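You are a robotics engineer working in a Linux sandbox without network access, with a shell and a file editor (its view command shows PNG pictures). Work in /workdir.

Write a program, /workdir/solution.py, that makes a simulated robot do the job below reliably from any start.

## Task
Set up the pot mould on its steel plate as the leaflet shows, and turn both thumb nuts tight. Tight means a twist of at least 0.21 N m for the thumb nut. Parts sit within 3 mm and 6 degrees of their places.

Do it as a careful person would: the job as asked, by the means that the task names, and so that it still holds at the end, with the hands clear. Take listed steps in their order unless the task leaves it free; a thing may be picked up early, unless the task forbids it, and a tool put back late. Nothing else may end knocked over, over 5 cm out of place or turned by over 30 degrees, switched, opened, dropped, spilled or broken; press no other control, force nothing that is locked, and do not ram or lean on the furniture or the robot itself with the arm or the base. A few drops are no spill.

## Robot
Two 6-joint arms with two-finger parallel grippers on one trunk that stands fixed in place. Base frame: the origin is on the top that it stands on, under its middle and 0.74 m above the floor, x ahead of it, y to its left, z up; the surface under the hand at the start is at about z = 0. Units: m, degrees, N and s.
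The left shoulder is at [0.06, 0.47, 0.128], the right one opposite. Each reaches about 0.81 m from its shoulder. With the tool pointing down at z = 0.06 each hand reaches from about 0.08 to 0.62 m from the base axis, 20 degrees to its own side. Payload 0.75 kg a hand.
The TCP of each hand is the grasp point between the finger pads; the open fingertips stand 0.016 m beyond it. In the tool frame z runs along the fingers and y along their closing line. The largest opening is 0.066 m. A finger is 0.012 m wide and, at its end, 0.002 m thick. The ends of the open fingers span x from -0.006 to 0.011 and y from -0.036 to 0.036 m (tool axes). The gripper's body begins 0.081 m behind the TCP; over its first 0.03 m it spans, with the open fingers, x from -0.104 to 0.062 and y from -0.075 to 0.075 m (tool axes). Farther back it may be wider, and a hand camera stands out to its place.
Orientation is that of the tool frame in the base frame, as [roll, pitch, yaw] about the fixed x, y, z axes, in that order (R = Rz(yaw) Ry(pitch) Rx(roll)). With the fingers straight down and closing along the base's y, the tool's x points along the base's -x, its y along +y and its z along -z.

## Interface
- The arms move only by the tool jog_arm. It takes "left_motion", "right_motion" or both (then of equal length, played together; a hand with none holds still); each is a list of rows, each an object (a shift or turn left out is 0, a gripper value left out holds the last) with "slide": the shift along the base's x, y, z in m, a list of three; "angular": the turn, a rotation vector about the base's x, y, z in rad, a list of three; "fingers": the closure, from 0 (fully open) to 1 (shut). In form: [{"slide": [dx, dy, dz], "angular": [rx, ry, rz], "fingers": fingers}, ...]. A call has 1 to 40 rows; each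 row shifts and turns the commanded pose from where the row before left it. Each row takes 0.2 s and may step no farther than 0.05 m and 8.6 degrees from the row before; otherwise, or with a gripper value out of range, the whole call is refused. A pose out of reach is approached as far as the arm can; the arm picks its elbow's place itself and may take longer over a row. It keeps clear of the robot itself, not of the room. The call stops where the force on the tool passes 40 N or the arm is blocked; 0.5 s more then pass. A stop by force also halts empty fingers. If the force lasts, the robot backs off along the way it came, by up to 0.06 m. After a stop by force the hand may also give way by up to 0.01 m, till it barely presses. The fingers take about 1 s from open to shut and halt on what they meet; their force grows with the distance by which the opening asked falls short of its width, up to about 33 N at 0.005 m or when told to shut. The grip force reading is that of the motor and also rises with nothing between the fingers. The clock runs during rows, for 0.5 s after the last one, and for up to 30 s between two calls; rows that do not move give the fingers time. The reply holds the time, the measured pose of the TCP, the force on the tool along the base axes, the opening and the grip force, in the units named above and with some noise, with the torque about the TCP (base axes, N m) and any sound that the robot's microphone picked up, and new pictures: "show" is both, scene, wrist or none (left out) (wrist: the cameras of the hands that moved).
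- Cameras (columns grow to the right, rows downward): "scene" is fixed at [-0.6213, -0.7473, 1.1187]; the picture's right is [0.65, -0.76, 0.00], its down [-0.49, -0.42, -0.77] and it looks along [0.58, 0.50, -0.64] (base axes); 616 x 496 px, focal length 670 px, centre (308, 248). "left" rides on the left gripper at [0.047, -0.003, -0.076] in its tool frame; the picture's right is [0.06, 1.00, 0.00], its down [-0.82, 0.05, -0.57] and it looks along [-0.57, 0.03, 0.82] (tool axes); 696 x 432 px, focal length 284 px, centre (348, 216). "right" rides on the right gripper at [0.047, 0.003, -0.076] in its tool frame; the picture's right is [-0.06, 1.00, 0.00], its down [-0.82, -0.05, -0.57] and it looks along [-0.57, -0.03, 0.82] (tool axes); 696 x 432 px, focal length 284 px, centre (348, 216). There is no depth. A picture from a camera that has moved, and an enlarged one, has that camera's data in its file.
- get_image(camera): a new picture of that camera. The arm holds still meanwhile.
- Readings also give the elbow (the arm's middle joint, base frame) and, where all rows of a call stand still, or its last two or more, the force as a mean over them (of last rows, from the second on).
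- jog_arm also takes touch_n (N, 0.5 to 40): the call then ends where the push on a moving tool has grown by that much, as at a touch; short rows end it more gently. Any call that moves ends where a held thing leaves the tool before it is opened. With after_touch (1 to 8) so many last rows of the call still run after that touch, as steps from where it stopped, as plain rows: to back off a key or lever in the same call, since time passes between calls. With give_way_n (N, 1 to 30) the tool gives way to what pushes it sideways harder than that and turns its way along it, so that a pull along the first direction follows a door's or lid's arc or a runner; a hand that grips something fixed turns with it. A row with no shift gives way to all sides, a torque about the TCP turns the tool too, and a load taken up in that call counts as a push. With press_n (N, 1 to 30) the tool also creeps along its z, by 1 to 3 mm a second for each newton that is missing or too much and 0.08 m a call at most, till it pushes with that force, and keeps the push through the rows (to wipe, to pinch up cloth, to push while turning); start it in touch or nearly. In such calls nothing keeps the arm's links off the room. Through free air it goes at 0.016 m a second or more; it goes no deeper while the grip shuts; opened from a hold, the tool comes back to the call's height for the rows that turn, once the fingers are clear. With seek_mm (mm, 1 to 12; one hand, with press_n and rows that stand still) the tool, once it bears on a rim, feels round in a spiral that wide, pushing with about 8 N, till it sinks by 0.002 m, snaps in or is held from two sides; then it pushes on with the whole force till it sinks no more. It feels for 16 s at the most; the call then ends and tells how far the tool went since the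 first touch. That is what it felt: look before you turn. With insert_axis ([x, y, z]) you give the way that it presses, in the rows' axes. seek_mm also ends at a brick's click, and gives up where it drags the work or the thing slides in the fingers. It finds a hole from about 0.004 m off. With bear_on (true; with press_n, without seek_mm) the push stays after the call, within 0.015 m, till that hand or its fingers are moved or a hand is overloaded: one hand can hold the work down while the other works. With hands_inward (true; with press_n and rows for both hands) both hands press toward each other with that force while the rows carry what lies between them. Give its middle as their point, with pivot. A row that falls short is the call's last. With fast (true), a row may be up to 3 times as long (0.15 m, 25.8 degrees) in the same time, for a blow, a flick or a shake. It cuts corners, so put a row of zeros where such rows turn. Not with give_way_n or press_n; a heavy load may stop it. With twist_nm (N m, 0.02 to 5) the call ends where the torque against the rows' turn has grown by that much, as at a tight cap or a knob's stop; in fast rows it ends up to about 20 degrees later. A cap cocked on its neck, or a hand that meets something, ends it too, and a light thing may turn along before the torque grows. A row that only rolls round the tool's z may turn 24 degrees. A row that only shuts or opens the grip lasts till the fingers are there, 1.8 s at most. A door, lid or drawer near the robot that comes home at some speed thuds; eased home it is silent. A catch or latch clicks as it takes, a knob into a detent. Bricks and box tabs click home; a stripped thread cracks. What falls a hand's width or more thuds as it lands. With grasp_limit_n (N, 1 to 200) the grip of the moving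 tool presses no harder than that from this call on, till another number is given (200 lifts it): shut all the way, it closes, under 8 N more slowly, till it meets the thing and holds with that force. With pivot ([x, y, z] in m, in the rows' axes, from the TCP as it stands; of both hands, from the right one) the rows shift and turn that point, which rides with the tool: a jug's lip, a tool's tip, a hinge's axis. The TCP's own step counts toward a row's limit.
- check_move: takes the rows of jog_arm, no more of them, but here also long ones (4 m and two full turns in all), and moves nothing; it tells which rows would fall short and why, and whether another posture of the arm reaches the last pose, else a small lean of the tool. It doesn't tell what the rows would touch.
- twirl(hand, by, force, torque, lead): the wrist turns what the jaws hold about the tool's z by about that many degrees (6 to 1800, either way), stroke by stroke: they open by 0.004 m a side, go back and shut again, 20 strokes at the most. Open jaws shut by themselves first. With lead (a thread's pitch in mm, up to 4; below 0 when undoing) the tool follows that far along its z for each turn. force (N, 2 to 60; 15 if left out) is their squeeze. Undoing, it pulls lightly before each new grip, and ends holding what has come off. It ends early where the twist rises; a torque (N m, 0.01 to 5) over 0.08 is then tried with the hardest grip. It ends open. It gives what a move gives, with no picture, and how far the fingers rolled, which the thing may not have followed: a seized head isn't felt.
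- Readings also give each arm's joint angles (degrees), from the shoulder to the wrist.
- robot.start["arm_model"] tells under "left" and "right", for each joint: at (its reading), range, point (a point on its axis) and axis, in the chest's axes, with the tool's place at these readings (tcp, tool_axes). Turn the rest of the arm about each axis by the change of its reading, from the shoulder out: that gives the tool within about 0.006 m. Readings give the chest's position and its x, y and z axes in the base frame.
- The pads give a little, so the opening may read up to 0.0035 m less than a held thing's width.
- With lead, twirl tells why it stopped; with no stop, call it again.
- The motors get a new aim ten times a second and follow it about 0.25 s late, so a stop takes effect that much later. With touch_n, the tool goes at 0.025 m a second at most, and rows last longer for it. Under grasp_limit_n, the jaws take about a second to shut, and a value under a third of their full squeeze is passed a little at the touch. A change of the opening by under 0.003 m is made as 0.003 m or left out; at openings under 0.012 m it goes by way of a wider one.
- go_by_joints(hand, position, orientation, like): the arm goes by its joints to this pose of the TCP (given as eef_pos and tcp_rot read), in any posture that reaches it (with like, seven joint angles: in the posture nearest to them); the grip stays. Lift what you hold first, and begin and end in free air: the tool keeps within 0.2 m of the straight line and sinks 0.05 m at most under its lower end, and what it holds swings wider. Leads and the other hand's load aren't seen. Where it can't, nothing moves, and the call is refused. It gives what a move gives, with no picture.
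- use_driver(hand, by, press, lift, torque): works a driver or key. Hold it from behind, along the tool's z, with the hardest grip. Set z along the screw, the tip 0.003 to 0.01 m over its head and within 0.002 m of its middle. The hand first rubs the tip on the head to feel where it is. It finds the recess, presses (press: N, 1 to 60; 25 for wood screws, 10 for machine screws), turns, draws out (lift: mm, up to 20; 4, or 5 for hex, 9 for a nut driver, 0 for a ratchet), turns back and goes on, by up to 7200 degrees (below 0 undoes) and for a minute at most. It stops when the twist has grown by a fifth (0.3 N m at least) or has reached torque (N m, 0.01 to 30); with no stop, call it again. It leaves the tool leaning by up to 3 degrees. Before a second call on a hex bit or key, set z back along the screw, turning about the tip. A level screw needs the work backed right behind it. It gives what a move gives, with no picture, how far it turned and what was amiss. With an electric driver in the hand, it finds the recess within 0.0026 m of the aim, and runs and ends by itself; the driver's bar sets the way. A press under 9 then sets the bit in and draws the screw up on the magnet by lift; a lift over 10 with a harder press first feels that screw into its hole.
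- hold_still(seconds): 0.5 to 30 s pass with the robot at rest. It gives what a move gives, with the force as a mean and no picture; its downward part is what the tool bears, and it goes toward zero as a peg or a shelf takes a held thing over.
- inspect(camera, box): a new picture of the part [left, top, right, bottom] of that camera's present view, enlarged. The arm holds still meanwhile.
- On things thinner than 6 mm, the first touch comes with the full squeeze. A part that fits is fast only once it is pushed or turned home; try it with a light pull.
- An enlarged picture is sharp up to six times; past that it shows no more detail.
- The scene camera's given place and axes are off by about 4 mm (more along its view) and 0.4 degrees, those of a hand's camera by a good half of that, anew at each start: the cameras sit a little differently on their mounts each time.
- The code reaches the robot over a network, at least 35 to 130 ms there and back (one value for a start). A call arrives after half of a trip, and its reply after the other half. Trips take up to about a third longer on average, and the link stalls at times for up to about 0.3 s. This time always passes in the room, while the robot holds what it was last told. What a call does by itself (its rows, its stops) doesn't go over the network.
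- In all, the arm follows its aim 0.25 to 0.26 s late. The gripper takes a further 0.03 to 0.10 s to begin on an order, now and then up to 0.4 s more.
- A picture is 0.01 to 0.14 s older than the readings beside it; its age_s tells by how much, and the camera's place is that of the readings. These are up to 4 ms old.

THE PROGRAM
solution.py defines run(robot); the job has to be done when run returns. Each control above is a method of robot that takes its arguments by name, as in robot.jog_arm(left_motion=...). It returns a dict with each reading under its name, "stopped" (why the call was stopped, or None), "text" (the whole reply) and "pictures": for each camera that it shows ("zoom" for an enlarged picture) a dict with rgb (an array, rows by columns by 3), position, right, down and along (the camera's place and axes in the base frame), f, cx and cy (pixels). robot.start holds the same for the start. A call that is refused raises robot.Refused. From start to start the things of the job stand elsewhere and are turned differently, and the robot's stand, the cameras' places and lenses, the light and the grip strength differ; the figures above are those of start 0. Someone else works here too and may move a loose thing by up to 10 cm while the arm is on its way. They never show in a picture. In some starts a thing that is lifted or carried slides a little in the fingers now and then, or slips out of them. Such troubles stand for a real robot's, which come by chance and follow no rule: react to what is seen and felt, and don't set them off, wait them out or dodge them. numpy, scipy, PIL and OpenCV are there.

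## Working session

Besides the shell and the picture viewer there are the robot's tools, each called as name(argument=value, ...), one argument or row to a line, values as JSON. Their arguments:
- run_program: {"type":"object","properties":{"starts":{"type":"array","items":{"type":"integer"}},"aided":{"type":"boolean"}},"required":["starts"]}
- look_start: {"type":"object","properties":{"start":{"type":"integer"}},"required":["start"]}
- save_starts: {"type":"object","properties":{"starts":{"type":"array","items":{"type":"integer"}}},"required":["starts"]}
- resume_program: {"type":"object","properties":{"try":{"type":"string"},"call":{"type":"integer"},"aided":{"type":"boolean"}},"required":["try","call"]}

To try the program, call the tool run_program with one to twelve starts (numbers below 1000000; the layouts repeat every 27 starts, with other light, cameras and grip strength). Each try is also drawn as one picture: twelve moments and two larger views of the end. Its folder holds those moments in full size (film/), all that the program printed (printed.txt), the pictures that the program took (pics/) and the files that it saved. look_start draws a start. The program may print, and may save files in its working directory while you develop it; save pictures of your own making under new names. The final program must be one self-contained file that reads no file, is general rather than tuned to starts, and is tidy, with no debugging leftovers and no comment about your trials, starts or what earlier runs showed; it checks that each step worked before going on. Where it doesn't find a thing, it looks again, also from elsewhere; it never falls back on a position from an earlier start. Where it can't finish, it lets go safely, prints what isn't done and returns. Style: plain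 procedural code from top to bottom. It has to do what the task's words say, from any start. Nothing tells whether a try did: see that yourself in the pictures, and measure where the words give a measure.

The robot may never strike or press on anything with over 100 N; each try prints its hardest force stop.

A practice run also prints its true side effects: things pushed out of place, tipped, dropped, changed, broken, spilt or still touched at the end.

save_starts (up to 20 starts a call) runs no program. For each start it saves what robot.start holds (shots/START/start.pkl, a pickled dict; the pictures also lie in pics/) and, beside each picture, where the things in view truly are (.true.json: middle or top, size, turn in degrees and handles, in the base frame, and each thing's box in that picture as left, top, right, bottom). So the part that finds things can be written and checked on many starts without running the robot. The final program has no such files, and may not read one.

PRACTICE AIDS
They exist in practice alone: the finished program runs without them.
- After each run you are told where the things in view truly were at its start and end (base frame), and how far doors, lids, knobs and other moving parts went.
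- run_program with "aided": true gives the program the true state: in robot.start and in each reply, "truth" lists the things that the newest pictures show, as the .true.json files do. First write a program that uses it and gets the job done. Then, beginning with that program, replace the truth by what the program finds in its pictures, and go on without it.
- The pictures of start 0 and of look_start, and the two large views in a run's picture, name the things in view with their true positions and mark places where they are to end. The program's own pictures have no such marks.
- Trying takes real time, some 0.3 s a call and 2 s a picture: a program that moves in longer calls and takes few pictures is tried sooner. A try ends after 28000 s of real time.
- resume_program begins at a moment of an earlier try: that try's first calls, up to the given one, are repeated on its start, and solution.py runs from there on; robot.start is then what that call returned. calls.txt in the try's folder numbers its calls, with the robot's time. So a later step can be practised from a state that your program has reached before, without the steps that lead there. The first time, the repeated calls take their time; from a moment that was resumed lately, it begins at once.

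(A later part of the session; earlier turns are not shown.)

```bash
cd /workdir && cat src/see.py src/find.py
```

```text
# ---------------------------------------------------------------- looking and measuring

ERROR_SPREAD = np.r_[np.radians([0.7, 0.7, 0.7, 3, 3, 3]), spread(1, 0.3)]
HAND_SPREAD = spread(1.2, 0.3)


def ranged(reach, step):
    return np.arange(-round(reach / step), round(reach / step) + 1) * step


def all_bodies():
    return standing() + [body for arm in ARMS.values() for body in arm_bodies(arm)]


def middle_of(thing):
    return carry(world(thing), thing["shape"]["middle"])


def corners_of(*things):
    return np.concatenate([carry(world(thing), thing["shape"]["corners"]) for thing in things])


def snap(name, points=None):
    """A new view by this camera, enlarged round the points where that is worth it."""
    lens = CELL["lenses"][name]
    size = lens["size"]
    pixels = np.array([(0, 0), size]) if points is None else np.clip(project(lens, points)[0], 0, size)
    half = size * max(((np.ptp(pixels, axis=0) + 24) / size).max(), 1 / 5) / 2
    if half[0] > 0.42 * size[0]:
        picture = CELL["robot"].get_image(camera=name)["pictures"][name]
    else:
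        middle = np.clip((pixels.min(0) + pixels.max(0)) / 2, half, size - half)
        box = [int(edge) for edge in np.r_[middle - half, middle + half]]
        picture = CELL["robot"].inspect(camera=name, box=box)["pictures"]["zoom"]
    return make_view(picture, lens["camera"])


def fit_mount(arm, views):
    """Find where the camera really sits from the fingers' edges in its views."""
    fingers, shifts = list(arm["fingers"].values()), ranged(6, 1)
    arm["camera"]["T"] = arm["given mount"]
    hand = arm["hand"]["T"]
    grid = pose_grid(pose(), np.zeros(3), shifts, shifts, shifts, [0], [0], [0])
    scores = sum(edge_scores(view, finger, [], hand @ grid @ finger["T"], 2)[0] for finger in fingers for view in views)
    arm["camera"]["T"] = inv(grid[scores.argmax()]) @ arm["given mount"]
    result = fit(views, fingers, [], [(arm["camera"], arm["given mount"], spread(2.5, 0.02))], [1, 0.6, 0.4])
    log("mount", arm["side"], fmt(gap(arm["given mount"], arm["camera"]["T"])), result[1].round(2))  #DEV


def sight_plate(arm, view, doubt):
    """Find the hand's pose from the plate in its view, if it is off by up to doubt degrees, and keep the sighting."""
    hand, plate, bodies = arm["hand"], CELL["plate"], all_bodies()
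    angles = ranged(doubt, 0.7)
    grid = pose_grid(pose(), world(arm["camera"])[:3, 3], [0], [0], [0], angles, angles, ranged(doubt, 1.5))
    scores = edge_scores(view, plate, bodies, grid @ plate["T"], 3, 200)[0]
    hand["T"] = inv(grid[scores.argmax()]) @ hand["T"]
    covariance, share, count = fit([view], [plate], bodies, [(hand, hand["T"], spread(15, 3))], [8, 5, 3, 2, 1.5])
    log("sight", arm["side"], np.degrees(arm["read"]).round(), fmt(gap(true_pose(arm["side"], arm["read"], arm["errors"]), hand["T"])), share.round(2), count)  #DEV
    keep(view, [plate], "sight")  #DEV
    if share[0] > 0.55 and count[0] > 120:
        weights = np.linalg.cholesky(np.linalg.inv(4 * covariance + np.diag(spread(0.3, 0.06) ** 2))).T
        CELL["sightings"].append((arm["side"], arm["read"], inv(plate["T"]) @ hand["T"], weights))
        solve_errors()
    update_arm(arm)


def solve_errors():
    """Find the joints' errors and the plate's place that best explain all sightings."""
    sigma, first = np.r_[ERROR_SPREAD, ERROR_SPREAD, 0.02, 0.02, 0.05], CELL["plate"]["T"]

    def unpack(z):
        x = z * sigma
        return {"left": x[:12], "right": x[12:24]}, nudged(first, np.array([x[24], x[25], 0, 0, 0, x[26]]))

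    def misfit(z):
        errors, plate = unpack(z)
        misses = np.array([weights @ gap(plate @ seen, true_pose(side, read, errors[side]))
                           for side, read, seen, weights in CELL["sightings"]])
        return np.r_[z, (misses / (1 + (misses ** 2).sum(1, keepdims=True) / 60) ** 0.25).ravel()]

    result = least_squares(misfit, np.r_[np.r_[ARMS["left"]["errors"], ARMS["right"]["errors"]] / sigma[:24], 0, 0, 0],
                           method="lm", ftol=1e-4)
    errors, CELL["plate"]["T"] = unpack(result.x)
    CELL["misfit"] = np.linalg.norm(result.fun[27:].reshape(-1, 6), axis=1).round(1)  #DEV
    for side, arm in ARMS.items():
        arm["errors"] = errors[side]
        update_arm(arm)


def calibrate(arm):
    """Learn the arm's errors by looking at the plate from several sides."""
    side, views = arm["side"], []
    for distance, dip, swing, roll in ((0.3, 55, 0, 0), (0.27, 70, 25, 55), (0.27, 70, -25, -55), (0.33, 38, 35, -25),
                                       (0.33, 38, -35, 25), (0.24, 88, 0, 0), (0.26, 50, 0, 85), (0.26, 50, 0, -85),
                                       (0.35, 60, 15, 30), (0.35, 60, -15, -30)):
        seen = sum(sighting[0] == side for sighting in CELL["sightings"])
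        if seen >= 6:
            break
        points = carry(CELL["plate"]["T"], [(-0.04, 0, 0.02), (0.04, 0, 0.02)])
        q = viewpoint(arm, points, distance, dip, outward(arm, points.mean(0)) + swing,
                      standing() + arm_bodies(other_arm(arm)), roll)
        if q is not None and travel(arm, q):
            views.append(snap(side))
            if len(views) in (1, 3):
                fit_mount(arm, views)
            sight_plate(arm, views[-1], 9 if seen < 2 else 4)
    if sum(sighting[0] == side for sighting in CELL["sightings"]) < 3:
        raise Failed(f"the {side} hand's camera doesn't show the plate clearly")


def search_near(views, thing, shifts, turns, bodies):
    """Put the thing at the likeliest of the poses round its own."""
    T = world(thing)
    grid = pose_grid(T, middle_of(thing), shifts, shifts, [0], [0], [0], turns)
    best = grid[sum(edge_scores(view, thing, bodies, grid, 2, 150)[0] for view in views).argmax()]
    thing["T"] = thing["T"] @ inv(T) @ best


def look_at_part(arm, part):
    """Measure a standing part from the hand above it. Tells whether it is there."""
    hand = arm["hand"]
    views = [snap(arm["side"], corners_of(part) + 0.012 * np.sign(corners_of(part) - middle_of(part)))]
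    before = part["T"]
    search_near(views, part, ranged(8, 1), ranged(6, 1.5), all_bodies())
    free = [(part, part["T"], spread((5, 5, 0.3), (0.2, 0.2, 4))), (hand, hand["T"], HAND_SPREAD)]
    _, share, count = fit(views, [part], all_bodies(), free, [2, 1.2, 0.8])
    log("  look", part["kind"], fmt(gap(before, part["T"])), "hand", fmt(gap(free[1][1], hand["T"])), share.round(2), count)  #DEV
    keep(views[0], [part], "look")  #DEV
    if share[0] > 0.5 and count[0] > 30:
        keep_trim(arm)
        return True
    part["T"] = before
    update_arm(arm)
    return False


def look_at_work(arm, part, doubt, guesses=None):
    """Measure the part and the hand against the mould, with both hands' cameras. Tells whether the part is there.

    doubt holds six standard deviations for the part, and guesses poses to try, in the frame that it hangs on."""
    watcher, plate = other_arm(arm), CELL["plate"]
    fixed = [plate] + [thing for thing in THINGS if thing["parent"] is plate and thing is not part]
    near_plate = np.linalg.norm((middle_of(part) - middle_of(plate))[:2]) < 0.125
    around = corners_of(part, plate) if near_plate else corners_of(part)
    views = [snap(arm["side"]), snap(watcher["side"], around)]
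    if part["shape"]["radius"] < 0.04:
        around = middle_of(part) + 0.035 * np.r_[np.eye(3), -np.eye(3)]
        views += [snap(arm["side"], around), snap(watcher["side"], around)]
    before, bodies = part["T"], all_bodies()
    free = [(a["hand"], a["hand"]["T"], HAND_SPREAD) for a in (arm, watcher)]
    if near_plate:
        fit(views[:2], fixed, bodies, free, [3, 2])
    if guesses is not None:
        frame = world(part) @ inv(before)
        part["T"] = guesses[sum(edge_scores(view, part, bodies, frame @ guesses, 2, 120)[0] for view in views).argmax()]
    free.append((part, part["T"], doubt))
    covariance, share, count = fit(views, [part] + fixed * int(near_plate), bodies, free, [2, 1.2, 0.8])
    log("  work", part["kind"], fmt(gap(before, part["T"])), "hand", fmt(gap(free[0][1], arm["hand"]["T"])), share.round(2), count, "sd", fmt(np.sqrt(np.diag(covariance))[12:]))  #DEV
    for view in views: keep(view, [part] + fixed, "work")  #DEV
    for a in (arm, watcher):
        keep_trim(a)
    return share[0] > 0.45 and count[0] > 30
# ---------------------------------------------------------------- finding things by colour and outline
# A colour is log(red / green), log(blue / green) and log(green), each less that of the table.

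COLOURS = {
    "leaflet": ((-0.16, 0.09, -1.2), (-0.02, 0.3, 0.8)),
    "plate": ((-0.22, 0.14, -1.25), (-0.05, 0.38, 0.15)),
    "collar": ((0.3, -0.2, -2.5), (1.5, 0.4, 0.3)),
    "core": ((0.16, -0.9, -1.4), (0.75, -0.03, 0.5)),
    "end wall": ((-1.2, 0.26, -2.0), (-0.08, 1.3, 0.3)),
    "pin": ((-0.05, -2.0, -1.2), (0.22, -0.33, 0.7)),
    "bar": ((0.065, -0.25, -1.8), (0.33, 0.14, 0.0)),
    "holder": ((0.05, -0.38, -2.0), (0.22, -0.05, 0.15)),
    "long wall": ((-0.17, 0.045, -0.8), (0.01, 0.28, 0.8)),
    "nut": ((-0.2, 0.02, -3.0), (0.05, 0.34, -0.5)),
}
COUNTS = {"long wall": 2, "end wall": 2, "pin": 2, "nut": 2}
RANDOM = np.random.default_rng(1)


def snapshot(view):
    """Fix the view's camera and the robot in it as they are now."""
    view["camera"] = node(world(view["camera"]))
    view["robot"] = [node(world(body), body["shape"]) for arm in ARMS.values() for body in arm_bodies(arm)]
    view["robot"].append(CELL["fixtures"])
    return view


def points_at(view, pixels, height):
    """Where the rays through these pixels come down to this height, or are 3 m long."""
    T = world(view["camera"])
    rays = np.c_[(pixels - view["centre"]) / view["f"], np.ones(len(pixels))] @ T[:3, :3].T
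    return T[:3, 3] + rays * np.minimum((T[2, 3] - height) / np.maximum(-rays[:, 2], 1e-6), 3)[:, None]


def covered_by(view, bodies, margin):
    """The mask of the pixels that show these bodies, or lie within the margin of them."""
    columns, rows = view["size"] // 4
    pixels = (np.mgrid[:columns, :rows].T.reshape(-1, 2) + 0.5) * view["size"] / (columns, rows) - 0.5
    mask = hidden(world(view["camera"])[:3, 3], points_at(view, pixels, 0), bodies).reshape(rows, columns)
    mask = cv2.resize(mask.astype(np.uint8), tuple(view["size"]), interpolation=cv2.INTER_NEAREST)
    return cv2.dilate(mask, np.ones((2 * margin + 1,) * 2, np.uint8)) > 0


def colour_fit(view, kind):
    """For each pixel how well it has this kind's colour, from -1 to 1, and 0 on the robot."""
    if "colour" not in view:
        red, green, blue = np.log(cv2.GaussianBlur(view["rgb"], (0, 0), 0.8) + 12).transpose(2, 0, 1)
        colour = np.dstack([red - green, blue - green, green])
        wood = (abs(colour - (0.13, -0.29, 5.2)) < (0.1, 0.14, 0.6)).all(2)
        table = np.median(colour[wood], 0) if wood.mean() > 0.02 else (0.11, -0.25, 5.2)
        view["colour"], view["screened"] = np.float32(colour - table), covered_by(view, view["robot"], 4)
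    low, high = np.float32(COLOURS[kind])
    match = np.clip((np.minimum(view["colour"] - low, high - view["colour"]) / np.float32([0.02, 0.025, 0.12])).min(2), -1, 1)
    return match * ~view["screened"]


def colour_map(view, thing, on_others):
    """The colour's fit where no other thing accounts for it. With on_others the thing may lie on those of other colours."""
    match, others = colour_fit(view, thing["kind"]), standing(thing)[1:]
    alike = [other for other in others if not on_others or other["kind"] in ("leaflet", thing["kind"])]
    match = np.where(covered_by(view, others, 1), np.maximum(match, 0), match) if on_others else match
    return match * ~covered_by(view, alike, 2)


def colour_scores(views, maps, shape, poses):
    """For each pose the area of the thing's colour that it covers, less a share of that round it, and its area in view."""
    scores, areas = np.zeros(len(poses)), np.zeros(len(poses))
    halo = shape["skin"] + 0.5 * (shape["skin"] - shape["skin"].mean(0))
    for view, match in zip(views, maps):
        seen = np.float32(inv(world(view["camera"])) @ poses)
        for points, weight, image in ((halo, -0.9, np.maximum(match, 0)), (shape["skin"], 1, match)):
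            p = np.float32(points) @ seen[:, :3, :3].transpose(0, 2, 1) + seen[:, None, :3, 3]
            facing = -(np.float32(shape["faces"]) @ seen[:, :3, :3].transpose(0, 2, 1) * p).sum(2) / np.linalg.norm(p, axis=2)
            pixels = np.float32(view["centre"] + view["f"] * p[..., :2] / np.maximum(p[..., 2:], 1e-3))
            values = np.maximum(facing, 0) * cv2.remap(image, pixels, None, cv2.INTER_LINEAR)
            scores += weight * values.sum(1)
        areas += abs(values).sum(1)
    return scores / 0.6, areas


def on_table(poses, shape):
    """The poses, raised or lowered till the shape touches the table."""
    poses[:, 2, 3] = -(poses[:, 2, :3] @ shape["corners"].T).min(1)
    return poses


def within_cell(points):
    reach = np.minimum(*(np.linalg.norm(points[:, :2] - shoulder[:2], axis=1) for shoulder in SHOULDER.values()))
    return (reach < 0.8) & (points[:, 0] > -0.3) & (points[:, 0] < CELL["back limit"]) & (abs(points[:, 1]) < 0.62)


def likely_poses(views, maps, thing, fallen):
    """A few poses in which the thing best covers patches of its colour: upright on the table, or fallen anyhow."""
    shape, seeds = thing["shape"], []
    middle = shape["skin"].mean(0)
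    rests = np.array(resting_turns() if fallen else [pose()])
    for view, match in zip(views, maps):
        pixels = np.argwhere(match > 0.3)[:, ::-1]
        pixels = pixels[within_cell(points_at(view, pixels, middle[2]))]
        count = min(8 * len(pixels), (6000 if fallen else 3000) // len(views))
        if count:
            poses = rests[RANDOM.integers(len(rests), size=count)]
            poses[:, :3, :3] = turn(np.outer(RANDOM.uniform(0, 2 * np.pi, count), (0, 0, 1))) @ poses[:, :3, :3]
            offsets = on_table(poses, shape)[:, :3, :3] @ middle
            poses[:, 2, 3] += fallen * RANDOM.choice([0, 0, 0.016, 0.04, 0.07], count)
            centres = points_at(view, pixels[RANDOM.integers(len(pixels), size=count)], poses[:, 2, 3] + offsets[:, 2])
            poses[:, :3, 3] = centres - offsets
            seeds.append(poses)
    if not seeds:
        return []
    seeds = np.concatenate(seeds)
    best = []
    for T in seeds[np.argsort(-colour_scores(views, maps, shape, seeds)[0])][:600]:
        apart = [np.linalg.norm(carry(T, middle) - carry(other, middle)) > 0.8 * shape["radius"] for other in best]
        if len(best) < 10 and apart.count(False) < (4 if fallen else 2):
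            best.append(T)
    best = np.array(best)
    for scale in 0.72 ** np.arange(11):
        sigma = scale * np.r_[0.3 * shape["radius"] * np.array([1, 1, 0.5 * fallen]), 0.25 * fallen, 0.25 * fallen, 0.3]
        d = RANDOM.normal(size=(len(best), 60, 6)) * sigma * RANDOM.integers(2, size=(len(best), 60, 6))
        d[:, 0] = 0
        poses, d = np.repeat(best, 60, 0), d.reshape(-1, 6)
        centres = poses[:, :3, :3] @ middle + poses[:, :3, 3] + d[:, :3]
        poses[:, :3, :3] = turn(d[:, 3:]) @ poses[:, :3, :3]
        poses[:, :3, 3] = centres - poses[:, :3, :3] @ middle
        poses[:, 2, 3] = np.maximum(poses[:, 2, 3], on_table(poses.copy(), shape)[:, 2, 3])
        scores = colour_scores(views, maps, shape, poses)[0].reshape(len(best), 60)
        best = poses[np.arange(len(best)) * 60 + scores.argmax(1)]
    scores, areas = colour_scores(views, maps, shape, best)
    log("   likely", thing["kind"], (scores * 1e4).round(1), (scores / (areas + 1e-9)).round(2))  #DEV
    return [best[k] for k in np.argsort(-scores) if scores[k] > max(0.3 * areas[k], 0.25 * scores.max(), 1e-5)]


def resting_turns():
    return [spin("x", angle) for angle in (0, 90, 180, 270)] + [spin("y", angle) for angle in (90, 270)]


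def look_alikes(thing):
    """The poses in which the thing shows about the same patch of colour as in its own."""
    kind, T = thing["kind"], thing["T"]
    middle, upright = thing["shape"]["skin"].mean(0), lean_of(T) < 1e-3
    if kind == "pin" and not upright:
        head = carry(T, middle)
        return [pose(head) @ spin("z", yaw) @ spin("y", lean) @ pose(-middle) for yaw in range(0, 360, 12) for lean in (85, 0)[:1 + (yaw == 0)]]
    turns = [pose()]
    if kind == "long wall":
        turns += [spin("z", 180)]
    if kind == "nut":
        turns += [spin("z", 15), spin("z", 30)]
    if kind not in ("collar", "bar", "pin") and not upright:
        turns += [spin("x", 180) @ other for other in turns]
    middle = middle * (0, 0, 1)
    return [T @ pose(middle) @ other @ pose(-middle) for other in turns]


def fit_thing(views, thing, reach, tilts, cameras=()):
    """Fit the thing's outline from about reach mm off. Gives the share of it that was matched and the number of points."""
    bodies, T = standing()[1:], world(thing)
    shifts, turns = ranged(reach, reach / 4), ranged(1, 1 / 3) * min(12, np.degrees(reach * MM / thing["shape"]["radius"]))
    search_near(views, thing, shifts, turns, bodies)
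    doubt = spread((reach, reach, 4 if tilts else 0.1), (6 if tilts else 0.05,) * 2 + (5,))
    free = [(thing, thing["T"], doubt)] + [(camera, camera["T"], spread(5, 3)) for camera in cameras]
    _, share, count = fit(views, [thing], bodies, free, [r for r in (12, 8, 5, 3, 2, 1.3) if r <= 0.7 * reach + 1])
    return share[0], count[0]


def find(thing, views, fallen=False, roughly=False):
    """Look for the thing in these views and note its pose. Roughly, the cameras may be some degrees off."""
    thing["T"], kind = None, thing["kind"]
    maps = [colour_map(view, thing, fallen) for view in views]
    best, tried = (0, None), []
    for guess in likely_poses(views, maps, thing, fallen):
        if any(np.linalg.norm(gap(guess, other) * (1, 1, 1, 0.03, 0.03, 0.03)) < 0.004 for other in tried) or len(tried) > 5:
            continue
        tried.append(guess)
        near = sorted(views, key=lambda view: -colour_scores([view], [maps[views_index(views, view)]], thing["shape"], guess[None])[1][0]
                      * view["f"] / np.linalg.norm(world(view["camera"])[:3, 3] - guess[:3, 3]))[:4]
        thing["T"] = guess
        for T in look_alikes(thing):
            thing["T"], cameras = T, [(view["camera"], view["camera"]["T"]) for view in near if roughly]
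            share, count = fit_thing(near, thing, max(6, 60 * thing["shape"]["radius"] * (1 + roughly)), fallen, [c for c, _ in cameras])
            score, area = colour_scores(views, maps, thing["shape"], thing["T"][None])
            log("    try", kind, fmt(gap(pose(), thing["T"])), round(share, 2), count, (score / (area + 1e-9)).round(2))  #DEV
            if share > 0.5 and count > 20 and score[0] > 0.25 * area[0] and share ** 3 * count > best[0]:
                best = share ** 3 * count, thing["T"]
            for camera, T in cameras:
                camera["T"] = T
        if best[1] is not None and not fallen:
            break
    thing["T"] = best[1]
    return best[1] is not None


def views_index(views, view):
    return [other is view for other in views].index(True)


def find_leaflet(leaflet, view):
    """Look for the leaflet, which stands facing the robot, by its outline and its ruled lines."""
    paper = np.minimum(colour_fit(view, "leaflet") + 0.5, 1) - 0.5 * view["screened"]
    edge_field(view, 3)[:, view["screened"]] = 0
    bare, guesses, scores = dict(view, robot=[]), [], []
    for x, y in itertools.product((0.39, 0.54, 0.69), np.arange(-0.4, 0.41, 0.2)):
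        leaflet["T"] = flat(x, y, -90)
        grid = pose_grid(leaflet["T"], leaflet["T"][:3, 3], ranged(72, 8), ranged(96, 8), [0], [0], [0], ranged(12, 3))
        support, count = edge_scores(bare, leaflet, [], grid, 3, 200)
        board = sample(paper, project(view, carry_all(grid, leaflet["shape"]["points"][::25]))[0])
        guesses.append(grid)
        scores.append(support / max(count, 1) + 0.1 * board.mean(1))
    guesses, best, tried = np.concatenate(guesses), (0, None), []
    for T in guesses[np.argsort(-np.concatenate(scores))[:1500]]:
        if len(tried) < 8 and all(np.linalg.norm(gap(T, other)[:3]) > 0.03 for other in tried):
            tried.append(T)
            leaflet["T"] = T
            share, count = fit_thing([view], leaflet, 12, False)
            log("    leaflet", fmt(gap(pose(), leaflet["T"])), round(share, 2), count)  #DEV
            if share > 0.45 and count > 60 and share ** 2 * count > best[0]:
                best = share ** 2 * count, leaflet["T"]
    leaflet["T"] = best[1]
    return best[1] is not None
```

```bash
cd /workdir && cat src/job.py src/dev.py src/aid.py
```

```text
# ---------------------------------------------------------------- moving one part

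IN_HAND_SPREAD = spread((3, 1, 3), (1, 4, 1))
TIPS = np.array([(-8, 0, 16), (12, 0, 16)]) * MM
# The height over the plate's foot at which each kind first meets the mould on its way down.
ENTRY = {"core": 0.022, "long wall": 0.016, "end wall": 0.072, "collar": 0.072, "bar": 0.102, "pin": 0.086, "nut": 0.102}


def hang(thing, parent):
    thing["T"], thing["parent"] = (pose() if parent is None else inv(world(parent))) @ world(thing), parent


def height_of(thing):
    return thing["shape"]["corners"][:, 2].max()


def foot_of(part):
    """The ends of the part's foot, in the frame that it hangs on."""
    reach = part["shape"]["corners"][:, 0].max() if part["kind"] not in ("pin", "nut") else 0
    return carry(part["T"], [(-0.85 * reach, 0, 0), (0.85 * reach, 0, 0)])


def make_way(arm, bodies):
    """Take the arm to a resting posture clear of these bodies."""
    inward = -1 if arm["side"] == "left" else 1
    for waist, shoulder, elbow, bend in itertools.product((15, 0, 35, -20), (-18, -5, -35), (85, 65, 105), (100, 70)):
        q = np.radians([inward * waist, shoulder, elbow, 0, bend, 0])
        if room_at(arm["side"], q, carried_balls(arm), standing() + bodies, 0.025) >= TRAVEL_ROOM and travel(arm, q):
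            return
    raise Failed(f"the {arm['side']} arm finds no clear way")


def post_watcher(arm, part, end, rise, postures):
    """Bring the other hand to where it sees the part's end from the side and is clear of these postures of the arm."""
    watcher = other_arm(arm)
    low, high = part["shape"]["corners"].min(0), part["shape"]["corners"].max(0)
    points = carry(end, [(x, 0, z) for x in (low[0], 0, high[0]) for z in (rise - 0.02, rise, rise + 0.7 * high[2])])
    heading = outward(watcher, end[:3, 3])
    if high[0] > 0.03:
        askew = (heading - yaw_of(end)) % 180 - 90
        heading -= askew - np.clip(askew, -45, 45)
    planned = [body for q in postures for body in arm_bodies(arm, q)]
    for _ in range(2):
        q = viewpoint(watcher, points, 0.27, 35, heading, standing() + planned + arm_bodies(arm))
        if q is not None and travel(watcher, q):
            return
        make_way(arm, arm_bodies(watcher))
    make_way(watcher, planned)


def take(arm, part, plan):
    """Grip the part and lift it. Tells whether the hand has it."""
    grip, planned_at = plan["grip"], world(part)
    if not travel(arm, plan["up"][-1], FULL_OPENING):
        return False
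    if not look_at_part(arm, part):
        part["T"] = None
        return False
    change = gap(planned_at, world(part))
    if np.linalg.norm(change[:3]) > 0.005 or abs(change[5]) > 0.1:
        return False
    goal = world(part) @ grip
    depth = height_of(part) - carry(grip, TIPS)[:, 2].min()
    set_fingers(arm, plan["opening"])
    slide(arm, lifted(goal, depth + 0.016), learn=1.0)
    settle(arm, lifted(goal, depth + 0.006), TIPS, 0.0007)
    slide(arm, goal, 0.004)
    log("  at grip", fmt(gap(goal, arm["hand"]["T"])))  #DEV
    set_fingers(arm, 0)
    log("  gripped", arm["opening"], fmt(gap(goal, arm["hand"]["T"])))  #DEV
    top = lifted(goal, 0.012 * (len(plan["up"]) - 1))
    if abs(arm["opening"] - GRIPS[part["kind"]][0] * MM + 0.001) > 0.004:
        set_fingers(arm, plan["opening"])
        slide(arm, top)
        return False
    hang(part, arm["hand"])
    part["T"] = nudged(inv(grip), gap(inv(grip), part["T"]) * (1, 0, 1, 0, 1, 0))
    arm["held"] = part
    slide(arm, lifted(goal, 0.015), 0.004)
    slide(arm, top, learn=1.0)
    log("  lifted", arm["opening"], fmt(gap(top, arm["hand"]["T"])))  #DEV
    return True


def lower(arm, goal, beyond=0.0015):
    """Go down to the goal, or that far beyond it, till something holds the hand up. Gives how far above it that is."""
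    start = aimed_pose(arm)
    way = gap(start, goal)
    aim, lag = start, arm["hand"]["T"][2, 3] - start[2, 3]
    while (left := arm["hand"]["T"][2, 3] - goal[2, 3]) > -beyond:
        z = aim[2, 3] - np.clip(left / 3, 0.0025, 0.005)
        aim = nudged(start, way * min((start[2, 3] - z) / max(-way[2], 1e-4), 1))
        aim[2, 3] = z
        went = slide(arm, aim, 0.003)
        behind = arm["hand"]["T"][2, 3] - z
        log("   lower", f"{(z - goal[2, 3]) * 1e3:.1f} lag {lag * 1e3:.1f}", fmt(gap(aim, arm["hand"]["T"])), CELL["reply"][arm["side"] + "_wrist_force"], spy(arm["held"]))  #DEV
        if not went or behind - lag > (0.0042 if left < 0.003 else 0.006):
            break
        lag += np.clip(behind - lag, -0.001, 0.0005)
    return arm["hand"]["T"][2, 3] - goal[2, 3]


def ease_off(arm):
    """Stop pressing down."""
    aim = aimed_pose(arm)
    aim = lifted(aim, max(arm["hand"]["T"][2, 3] - aim[2, 3] - 0.003, 0))
    move(arm, [joints_to(arm, aim)], learn=0.0, turning=False)
    return aim


def let_go(arm, part, rise):
    width, release = np.array(GRIPS[part["kind"]][:2]) * MM
    hang(part, None)
    arm["held"] = None
    start = ease_off(arm)
    set_fingers(arm, width + release)
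    slide(arm, lifted(start, 0.03), 0.004)
    slide(arm, lifted(start, rise), learn=1.0)


def look_in_hand(arm, part):
    guesses = pose_grid(part["T"], PAD, ranged(8, 1), [0], ranged(10, 1), [0], ranged(14, 1), [0])
    return look_at_work(arm, part, IN_HAND_SPREAD, guesses)


def line_up(arm, part, place, tolerance):
    """Hold the part just at this place, by sight."""
    slide(arm, lifted(place @ inv(part["T"]), 0.01), learn=1.0)
    for attempt in range(4):
        settle(arm, place @ inv(part["T"]), foot_of(part), tolerance)
        if not look_at_work(arm, part, IN_HAND_SPREAD):
            look_in_hand(arm, part)
        miss = sideways_miss(arm, place @ inv(part["T"]), foot_of(part))
        log("  line up", fmt(gap(place, world(part))), f"miss {miss * 1e3:.2f}")  #DEV
        if miss < tolerance * (1.3 + 0.3 * attempt):
            break


def sits_at(part, place):
    """Whether the part is well within the limits of this place."""
    off = gap(pose(), inv(place) @ world(part))
    if part["kind"] == "nut":
        return np.hypot(*off[:2]) < 0.003 and off[2] < 0.004 and np.hypot(*off[3:5]) < 0.15
    if part["kind"] == "pin":
        off[5] = 0
    reach = min(part["shape"]["radius"] * np.linalg.norm(off[3:5]), 0.003)
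    return np.linalg.norm(off[:3]) < 0.0022 and np.linalg.norm(off[3:]) < 0.06 and off[2] + reach < 0.0035


def put(arm, part, plan):
    """Carry the part to the plan's end and set it there."""
    end, kind = plan["end"], part["kind"]
    if not travel(arm, plan["down"][-1]):
        raise Failed(f"no clear way to carry the {kind}")
    look_in_hand(arm, part)
    entry = ENTRY[kind] if plan["seated"] else 0.0
    inward = pose((0, 0.001 * (kind == "long wall" and plan["seated"]), 0))
    for _ in range(4):
        line_up(arm, part, lifted(end, entry + 0.004 - end[2, 3]) @ inward, 0.0005 if plan["seated"] else 0.002)
        goal = end @ inv(part["T"])
        if kind == "long wall" and plan["seated"]:
            if lower(arm, end @ inward @ inv(part["T"]), -0.003) < 0.0035:
                slide(arm, lifted(goal, aimed_pose(arm)[2, 3] - goal[2, 3]), 0.002)
        short = lower(arm, goal)
        log("  short", round(short * 1e3, 1))  #DEV
        ease_off(arm)
        look_in_hand(arm, part)
        log("  held at", fmt(gap(pose(), inv(end) @ world(part))))  #DEV
        if not plan["seated"] or sits_at(part, end):
            break
        slide(arm, lifted(aimed_pose(arm), entry + 0.014 - world(part)[2, 3]), 0.004)
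        look_in_hand(arm, part)
    let_go(arm, part, 0.012 * (len(plan["down"]) - 1))
    heights = np.arange(0, (world(part)[2, 3] - end[2, 3]) / MM + 3)
    guesses = end @ pose_grid(pose(), np.zeros(3), ranged(2, 1), ranged(2, 1), heights, [0], ranged(4, 1), [0])
    seen = look_at_work(arm, part, spread(2, 2), guesses)
    log("  RESULT", kind, seen, sits_at(part, end), fmt(gap(pose(), inv(end) @ part["T"])), spy(part, True))  #DEV
    if not seen:
        part["T"] = None
    elif plan["seated"] and sits_at(part, end):
        hang(part, CELL["plate"])


# ---------------------------------------------------------------- turning a nut

NUT_SEAT, THREAD_PITCH, NUT_OPENING = 0.086, 0.00125, 0.046
NUT_TWIST = 0.36


def hand_on_nut(nut, heading, tilt, height):
    middle = np.r_[world(nut)[:2, 3], height + (16 + 0.02 * abs(tilt)) * MM]
    return pose(middle) @ spin("z", heading) @ spin("y", tilt) @ spin("x", 180) @ pose((0, 0, -PAD[2]))


def plan_strokes(nut):
    """The hand, its tilt and the range of its headings for turning the nut."""
    bodies, gripper, options = standing(nut), gripper_balls(NUT_OPENING), []
    for side, tilt in itertools.product(ARMS, TILTS):
        sweep = []
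        for heading in range(0, 720, 5):
            low, high = (reachable(side, hand_on_nut(nut, heading, tilt, NUT_SEAT + rise)) for rise in (0, 0.04))
            usable = low is not None and high is not None and room_at(side, low, gripper, bodies) > 0.002
            if sweep and (not usable or abs(low - sweep[-1][1]).max() > 0.5):
                span = sweep[-1][0] - sweep[0][0]
                if span >= 50:
                    cost = (tilt / 25) ** 2 + 2 / (span // 45) + np.mean([strain(q) for _, q in sweep])
                    options.append((cost, side, tilt, sweep[0][0], sweep[-1][0]))
                sweep = []
            sweep += [(heading, low)] * usable
    if not options:
        raise Failed("no hand can turn the nut")
    return min(options)[1:]


def tighten(nut):
    """Turn the nut down its stud, stroke by stroke, till the wrist feels it tight."""
    side, tilt, last, first = plan_strokes(nut)
    arm, running = ARMS[side], [0.1]
    log("PLAN tighten", side, tilt, last, first)  #DEV

    def swing(start, stop, height, stride, **stops):
        shares = np.linspace(0, 1, int(abs(stop - start) / 10) + 2)[1:]
        sink = THREAD_PITCH * max(start - stop, 0) / 360
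        poses = [hand_on_nut(nut, start + (stop - start) * k, tilt, max(height - sink * k, NUT_SEAT) - 0.001) for k in shares]
        return move(arm, [joints_to(arm, T) for T in poses], stride, 0.0, **stops)

    def flat_at(heading):
        return first - (first - heading) % 45

    above = reachable(side, hand_on_nut(nut, (first + last) / 2, tilt, NUT_SEAT + 0.04))
    sweep = [reachable(side, hand_on_nut(nut, heading, tilt, NUT_SEAT)) for heading in range(last, first + 1, 5)]
    post_watcher(arm, nut, world(nut), 0, [above] + sweep[::5] + sweep[-1:])
    for _ in range(4):
        if not travel(arm, above, NUT_OPENING) or not look_at_nut(arm, nut):
            raise Failed("the nut can't be seen on its stud")
        height, heading = world(nut)[2, 3], flat_at(yaw_of(world(nut)) + 22.5)
        swing((first + last) / 2, heading, NUT_SEAT + 0.04, 0.03)
        slide(arm, hand_on_nut(nut, heading, tilt, height + 0.03), learn=1.0)
        settle(arm, hand_on_nut(nut, heading, tilt, height + 0.018), TIPS, 0.0007)
        slide(arm, hand_on_nut(nut, heading, tilt, height), 0.004)
        turned, near, tight = 0, False, False
        while not tight and turned < 3000:
            set_fingers(arm, 0)
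            width, start = arm["opening"], heading
            if abs(width - GRIPS["nut"][0] * MM + 0.001) > 0.002:
                break
            if near:
                while not tight and heading - 2 >= max(last, start - 40):
                    swing(heading, heading - 2, height, 0.012)
                    heading -= 2
                    tight = -arm["twist"] > np.median(running) + NUT_TWIST or arm["opening"] > width + 0.0004
                    log("   twist", round(heading), round(-arm["twist"], 2), arm["opening"], fmt(gap(hand_on_nut(nut, heading, tilt, height), arm["hand"]["T"])), spy(nut))  #DEV
                near = False
            else:
                near = not swing(heading, last, height, 0.012, twist_nm=0.15)
                running += [-arm["twist"]] * (not near)
                heading = last + (yaw_of(arm["hand"]["T"]) - last + 10) % 360 - 10
                log("   stroke", round(start), round(heading), near, round(-arm["twist"], 2), arm["opening"], fmt(gap(hand_on_nut(nut, heading, tilt, height), arm["hand"]["T"])), spy(nut))  #DEV
            turned += max(start - heading, 20)
            height = max(height - THREAD_PITCH * (start - heading) / 360, NUT_SEAT)
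            set_fingers(arm, NUT_OPENING)
            if not tight:
                swing(heading, flat_at(heading), height, 0.03)
                heading = flat_at(heading)
        set_fingers(arm, NUT_OPENING)
        slide(arm, hand_on_nut(nut, heading, tilt, NUT_SEAT + 0.04), 0.004)
        nut["T"] = inv(CELL["plate"]["T"]) @ flat(*world(nut)[:2, 3], heading - 22.5, height)
        seen = look_at_nut(arm, nut)
        log("  RESULT tighten", tight, seen, fmt(gap(pose(), nut["T"])), spy(nut, True))  #DEV
        if tight and seen and world(nut)[2, 3] < NUT_SEAT + 0.0012:
            nut["tight"] = True
            return
    raise Failed("a nut doesn't come tight")


def look_at_nut(arm, nut):
    guesses = pose_grid(nut["T"], nut["T"][:3, 3], [0], [0], ranged(8, 1), [0], [0], ranged(21, 3))
    return look_at_work(arm, nut, spread((0.5, 0.5, 2), (1, 1, 4)), guesses)


# ---------------------------------------------------------------- the job

ORDER = ("core", "long wall", "end wall", "collar", "bar", "pin", "nut")


def seats_for(kind):
    """The free seats for this kind, in the base frame."""
    seats = {"core": [flat(0, 0, yaw, 0.01) for yaw in (0, 180)],
             "long wall": [spin("z", yaw) @ flat(0, -0.0466, 0, 0.01) for yaw in (0, 180)],
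             "end wall": [flat(x, 0, yaw, 0.01) for x in (-0.066, 0.066) for yaw in (90, 270)],
             "collar": [flat(0, 0, yaw, 0.0395) for yaw in (0, 180)],
             "bar": [flat(0, 0, yaw, 0.072) for yaw in (0, 180)],
             "pin": [flat(x, 0, yaw, 0.0435) for x in (-0.026, 0.026) for yaw in range(0, 360, 30)],
             "nut": [flat(x, 0, yaw, 0.094) for x in (-0.108, 0.108) for yaw in range(0, 360, 45)]}[kind]
    taken = [thing["T"] for thing in THINGS if thing["kind"] == kind and thing["parent"] is CELL["plate"]]
    return [CELL["plate"]["T"] @ seat for seat in seats if all(np.linalg.norm(gap(seat, T)[:2]) > 0.02 for T in taken)]


def install(parts):
    """Make the next move that brings one of these parts to its seat."""
    kind = parts[0]["kind"]
    plans = [(plan_move(part, seats_for(kind)), part) for part in parts]
    plans = [(plan, part) for plan, part in plans if plan]
    if not plans:
        raise Failed(f"no hand can bring the {kind} to its seat")
    plan, part = min(plans, key=lambda pair: pair[0]["cost"])
    arm = ARMS[plan["side"]]
    log("PLAN", kind, plan["side"], "seated" if plan["seated"] else "transfer", f"tilt {180 - lean_of(plan['grip']):.0f} cost {plan['cost']:.1f}", world(part)[:3, 3].round(3), plan["end"][:3, 3].round(3))  #DEV
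    rise = ENTRY[kind] - plan["end"][2, 3] if plan["seated"] else 0
    post_watcher(arm, part, plan["end"], rise, [plan[way][k] for way in ("up", "down") for k in (0, -1)])
    if take(arm, part, plan):
        put(arm, part, plan)


def assemble():
    for _ in range(40):
        checkpoint()  #DEV
        if any(thing["T"] is None for thing in THINGS):
            survey()
        loose = [thing for kind in ORDER for thing in THINGS if thing["kind"] == kind and thing["parent"] is None]
        slack = [thing for thing in THINGS if thing["kind"] == "nut" and thing["parent"] and not thing.get("tight")]
        try:
            if slack:
                tighten(slack[0])
            elif loose:
                install([thing for thing in loose if thing["kind"] == loose[0]["kind"]])
            else:
                return
        except Dropped as drop:
            arm = drop.args[0]
            log("DROP", arm["held"]["kind"], world(arm["held"])[:3, 3].round(3))  #DEV
            arm["held"].update(T=None, parent=None)
            arm["held"] = None
    raise Failed("the parts don't stay in their seats")


def run(robot):
    start = robot.start
    THINGS.clear()
    CELL.update({"robot": robot, "fixtures": node(pose(), FIXTURES), "floor": 0.12, "sightings": []})
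    ARMS.update({side: new_arm(side, start) for side in SHOULDER})
    cameras = {"scene": node(camera_pose(start["pictures"]["scene"])), **{side: ARMS[side]["camera"] for side in ARMS}}
    CELL["lenses"] = {name: make_view(start["pictures"][name], cameras[name]) for name in cameras}
    try:
        first_look()
        for arm in ARMS.values():
            make_way(other_arm(arm), arm_bodies(arm))
            calibrate(arm)
        log("calibrated", CELL["misfit"], CELL["plate"]["T"][:3, 3].round(4), yaw_of(CELL["plate"]["T"]), [np.degrees(a["errors"][:6]).round(1) for a in ARMS.values()])  #DEV
        survey()
        CELL["floor"] = 0.0
        assemble()
    except Failed as trouble:
        print("Not done:", trouble)
import pickle, time
LOG=open('log.txt','w'); KEPT=[0]
def log(*a): print(f"[{CELL.get('time',0):.0f}]",*a,file=LOG,flush=True)
def fmt(d): return ' '.join(f'{x:5.1f}' for x in d[:3]*1e3)+' /'+' '.join(f'{x:5.1f}' for x in np.degrees(d[3:]))
def log_move(arm,rows,reply):
    odd=[l for l in reply['text'].split('\n') if not l.startswith(('left_','right_','time_s','chest','stops so far','hardest press')) and 'joints allow' not in l]
    if odd: log('  !!',arm['side'],len(rows),odd)
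def keep(view,targets,tag):
    im=np.clip(view['rgb'],0,255).astype(np.uint8).copy(); bodies=all_bodies(); cols=((0,255,0),(255,0,255),(0,255,255),(255,255,0))
    for k,t in enumerate(targets):
        pts,tan=outline(view,t,bodies)
        if len(pts):
            for a in np.round(project(view,carry(world(t),pts))[0]).astype(int): im[a[1],a[0]]=cols[min(k,1)]
    KEPT[0]+=1; cv2.imwrite(f'k{KEPT[0]:03d}_{tag}.png',im[...,::-1]); LOG.write(f'k{KEPT[0]} ')
def spy(part,always=False):
    if part is None or 'truth' not in CELL['robot'].start or not(always or part['kind'] in SPY): return ''
    T=CELL['robot'].get_image(camera='scene')['truth']; m=middle_of(part)
    t=min(T,key=lambda t:np.linalg.norm(np.array(t['centre'])-m)+(0 if part['kind'].split()[0] in t['name'] else 1))
    return f"TRUE {t['name']} {t['centre']} yaw {t['yaw']} tilt {t['tilt']} {t['foot_top_z']}"
SPY=('nut',)

class Counting:
    def __init__(s,r,n=0): s.r=r; s.n=n; s.start=r.start; s.Refused=r.Refused
    def __getattr__(s,name):
        def call(**k):
            s.n+=1; return getattr(s.r,name)(**k)
        return call
def checkpoint():
    n=CELL['robot'].n; log('CK',n)
    cell={k:v for k,v in CELL.items() if k not in('robot','reply')}
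    cell['lenses']={k:{a:b for a,b in v.items() if not isinstance(a,tuple) and a not in('rgb','tone')} for k,v in CELL['lenses'].items()}
    pickle.dump((ARMS,THINGS,cell),open(f'ck{n}.pkl','wb'))
_run=run
RESUME=None
def run(robot):
    t0=time.time()
    try:
        if RESUME is None: _run(Counting(robot))
        else:
            a,t,c=pickle.load(open(f'/workdir/{RESUME[0]}/ck{RESUME[1]}.pkl','rb'))
            ARMS.update(a); THINGS[:]=t; CELL.update(c); CELL['robot']=Counting(robot,RESUME[1])
            for x in THINGS: x['shape']=SHAPES[x['kind']]
            try: assemble()
            except Failed as e: print('Not done:',e); log('FAILED',e)
    finally:
        log('END real',round(time.time()-t0),'cpu',round(time.process_time()))
KIND={'mould plate':'plate','mould core':'core','clamp bar':'bar','drain pin':'pin','thumb nut':'nut','pin holder':'holder'}
def truth_pose(t):
    T=flat(*t['centre'][:2],t['yaw'])
    return T@pose((0,.002,0)) if t['name']=='long wall' else T@spin('z',22.5) if t['name']=='thumb nut' and 0 else T
def first_look():
    for t in CELL['robot'].start['truth']:
        k=KIND.get(t['name'],t['name']); THINGS.append(dict(node(truth_pose(t),SHAPES[k]),kind=k))
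        if k=='leaflet': CELL['back limit']=t['centre'][0]+.0965
        if k=='plate': CELL['plate']=THINGS[-1]
def survey():
    if all(t['T'] is not None for t in THINGS): return
    truth=CELL['robot'].get_image(camera='scene')['truth']
    for t in THINGS:
        if t['T'] is None:
            c=[x for x in truth if KIND.get(x['name'],x['name'])==t['kind']]
            c=[x for x in c if all(u['T'] is None or u['kind']!=t['kind'] or np.linalg.norm(world(u)[:2,3]-x['centre'][:2])>.008 for u in THINGS)]
            log('SURVEY',t['kind'],c)
            if not c or c[0]['tilt']>5: raise Failed('lost')
            t['T']=truth_pose(c[0])
```

```bash
cd /workdir && cat dv.py t13.py t14.py t10.py lg.sh mont.py; ls runs; ls shots/0 shots/0/pics; nproc; free -g
```

```text
"offline helpers"
import pickle, glob, json, os, sys
from PIL import Image
def use(*names):
    for n in names: exec(compile(open(f'/workdir/src/{n}.py').read(),f'src/{n}.py','exec'),globals())
def loadpic(f):
    p=json.load(open(f[:-4]+'.json')); p['rgb']=np.array(Image.open(f).convert('RGB')); return p
def draw(view,targets,bodies,scale=1,cols=((0,255,0),(255,0,255),(0,255,255),(255,255,0),(255,0,0))):
    im=cv2.resize(np.clip(view['rgb'],0,255).astype(np.uint8),None,fx=scale,fy=scale,interpolation=cv2.INTER_CUBIC)
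    for k,t in enumerate(targets):
        pts,tan=outline(view,t,bodies)
        if not len(pts): continue
        u=project(view,carry(world(t),pts))[0]
        for a in np.round((u+0.5)*scale-0.5).astype(int): cv2.circle(im,tuple(int(x) for x in a),1 if scale>1 else 0,cols[k%len(cols)],-1)
    return im
def montage(ims,n,out='/workdir/v/a.png'):
    h=max(i.shape[0] for i in ims); w=max(i.shape[1] for i in ims)
    W=np.zeros((h*((len(ims)+n-1)//n),w*n,3),np.uint8)
    for i,im in enumerate(ims): W[h*(i//n):h*(i//n)+im.shape[0],w*(i%n):w*(i%n)+im.shape[1]]=im
    Image.fromarray(W).save(out)
def unproj(view,u,z):
    T=world(view['camera']); d=T[:3,:3]@np.r_[(np.array(u)-view['centre'])/view['f'],1]
    return T[:3,3]+d*(z-T[2,3])/d[2]
def fmt(d): return ' '.join(f'{x:6.2f}' for x in np.r_[d[:3]*1e3,np.degrees(d[3:])])
use('head','geom','fit')
def loadrun(d):
    "records with their pictures attached"
    R=pickle.load(open(d+'/rec.pkl','rb')); fs=sorted(glob.glob(d+'/pics/*.png')); nums=sorted({os.path.basename(f)[:3] for f in fs}); k=0
    for tag,r,c in R:
        if r.get('pictures'):
            for cam,p in r['pictures'].items(): p['file']=f'{d}/pics/{nums[k]}_{cam}.png'; p['rgb']=np.array(Image.open(p['file']).convert('RGB'))
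            k+=1
    return R
import dv; dv.use('shapes','kin','arm','room','plan','see','find')
from dv import *
import time
V=len(sys.argv)>1 and sys.argv[1]=='v'
dv.log=print if V else (lambda *a:None)
KIND={'mould plate':'plate','mould core':'core','clamp bar':'bar','drain pin':'pin','thumb nut':'nut','pin holder':'holder'}
for s in [int(x) for x in sys.argv[1+V:]] or range(27):
    st=pickle.load(open(f'shots/{s}/start.pkl','rb')); CELL['fixtures']=node(pose(),FIXTURES); CELL['back limit']=.9
    for h in('left','right'): ARMS[h]=new_arm(h,st)
    tr={KIND.get(t['name'],t['name']):t for t in json.load(open(f'shots/{s}/pics/000_scene.true.json'))['things']}
    out=[]; t0=time.time()
    for k in('leaflet','plate'):
        for nm in('scene','left','right'):
            THINGS[:]=[dict(node(None,SHAPES[k]),kind=k)]; p=st['pictures'][nm]
            v=snapshot(make_view(p,node(camera_pose(p))))
            if find(THINGS[0],[v],False,nm!='scene'):
                T=THINGS[0]['T']; out.append(f"{k[0]}/{nm[0]} {np.linalg.norm(T[:2,3]-tr[k]['centre'][:2])*1e3:3.0f}mm {(yaw_of(T)-tr[k]['yaw']+90)%(180 if k=='plate' else 360)-90:4.0f}")
            else: out.append(f"{k[0]}/{nm[0]}     -     ")
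    print(f'{s:2d}',' | '.join(out),f'{time.time()-t0:.0f}s',flush=True)
import dv; dv.use('shapes','kin','arm','room','plan','see','find')
from dv import *
import time
V=len(sys.argv)>1 and sys.argv[1]=='v'
dv.log=print if V else (lambda *a:None)
KIND={'mould plate':'plate','mould core':'core','clamp bar':'bar','drain pin':'pin','thumb nut':'nut','pin holder':'holder'}
for s in [int(x) for x in sys.argv[1+V:]] or range(27):
    st=pickle.load(open(f'shots/{s}/start.pkl','rb')); CELL['fixtures']=node(pose(),FIXTURES); CELL['back limit']=.9
    for h in('left','right'): ARMS[h]=new_arm(h,st)
    tr={KIND.get(t['name'],t['name']):t for t in json.load(open(f'shots/{s}/pics/000_scene.true.json'))['things']}
    out=[]; t0=time.time()
    for k in('leaflet',):
        for nm in('scene',):
            THINGS[:]=[dict(node(None,SHAPES[k]),kind=k)]; p=st['pictures'][nm]
            v=snapshot(make_view(p,node(camera_pose(p))))
            if find_leaflet(THINGS[0],v):
                T=THINGS[0]['T']; out.append(f"{k[0]}/{nm[0]} {np.linalg.norm(T[:2,3]-tr[k]['centre'][:2])*1e3:3.0f}mm {(yaw_of(T)-tr[k]['yaw']+90)%(180 if k=='plate' else 360)-90:4.0f}")
            else: out.append(f"{k[0]}/{nm[0]}     -     ")
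    print(f'{s:2d}',' | '.join(out),f'{time.time()-t0:.0f}s',flush=True)
import dv; dv.use('shapes','kin','arm','room','plan','see')
from dv import *
import time
dv.log=print
KIND={'mould plate':'plate','mould core':'core','clamp bar':'bar','drain pin':'pin','thumb nut':'nut','pin holder':'holder'}
def setup(s):
    st=pickle.load(open(f'shots/{s}/start.pkl','rb')); THINGS.clear(); CELL['fixtures']=node(pose(),FIXTURES); CELL['floor']=0
    for h in('left','right'): ARMS[h]=new_arm(h,st)
    for t in json.load(open(f'shots/{s}/pics/000_scene.true.json'))['things']:
        k=KIND.get(t['name'],t['name']); T=flat(*t['centre'][:2],t['yaw'])
        if k=='long wall': T=T@pose((0,.002,0))
        THINGS.append(dict(node(T,SHAPES[k]),kind=k))
        if k=='leaflet': CELL['back limit']=t['centre'][0]+.0965
    return st
def seats(k):
    if k=='core': return [[flat(0,0,y,.01) for y in(0,180)]]
    if k=='long wall': return [[spin('z',y)@flat(0,-.0465,0,.01) for y in(0,180)]]*2
    if k=='end wall': return [[flat(x,0,y,.01) for x in(-.066,.066) for y in(90,270)]]*2
    if k=='collar': return [[flat(0,0,y,.039) for y in(0,180)]]
    if k=='bar': return [[flat(0,0,y,.072) for y in(0,180)]]
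    if k=='pin': return [[flat(x,0,y,.041) for x in(-.026,.026) for y in range(0,360,30)]]*2
    if k=='nut': return [[flat(x,0,y,.086) for x in(-.108,.108) for y in range(0,360,45)]]*2
if __name__=='__main__':
  for s in map(int,sys.argv[1:]):
    setup(s); plate=[t for t in THINGS if t['kind']=='plate'][0]; out=[]; t0=time.time()
    for k in('core','long wall','end wall','collar','bar','pin','nut'):
        todo=[t for t in THINGS if t['kind']==k]; S=[plate['T']@x for x in seats(k)[0]]
        while todo:
            P=[(plan_move(t,S,5 if k=='nut' else 90),i) for i,t in enumerate(todo)]; P=[p for p in P if p[0]]
            if not P: out.append(k+':NONE'); break
            p,i=min(P,key=lambda x:x[0]['cost']); t=todo[i]
            out.append(f"{k[:2]}{'' if p['seated'] else '~'}:{p['side'][0]}{180-lean_of(p['grip']):.0f}/{p['cost']:.1f}"); t['T']=p['end']
            if p['seated']: todo.pop(i); S=[x for x in S if np.linalg.norm(x[:3,3]-p['end'][:3,3])>.01]
            if len(out)>20: break
    print(s,f'{time.time()-t0:.0f}s',' '.join(out),flush=True)
#!/bin/bash
# lg.sh run [pattern]
d=$(ls -d /workdir/runs/$(printf %03d $1)_*${3}); for x in $d; do echo "== $x"; grep -E "${2:-PLAN|RESULT|short|!!|SURVEY|no route}" $x/log.txt | cut -c1-${W:-170}; done
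import sys
from PIL import Image
out=sys.argv[1]; n=int(sys.argv[2]); fs=sys.argv[3:]
ims=[Image.open(f).convert('RGB') for f in fs]
w=max(i.width for i in ims); h=max(i.height for i in ims)
W=Image.new('RGB',(w*n,h*((len(ims)+n-1)//n)))
for i,im in enumerate(ims): W.paste(im,(w*(i%n),h*(i//n)))
W.save(out)
003_start7
004_start11
004_start14
005_start11
006_start11
007_start10
007_start17
007_start23
007_start24
008_start10
008_start14
008_start24
009_start10
010_start10
011_start11
012_start11
013_start11
014_start11
014_start3
015_start11
016_start11
017_start1
017_start12
017_start16
017_start4
shots/0:
pics
start.pkl

shots/0/pics:
000_left.json
000_left.png
000_left.true.json
000_right.json
000_right.png
000_right.true.json
000_scene.json
000_scene.png
000_scene.true.json
2
               total        used        free      shared  buff/cache   available
Mem:               3           0           3           0           0           3
Swap:              0           0           0
```

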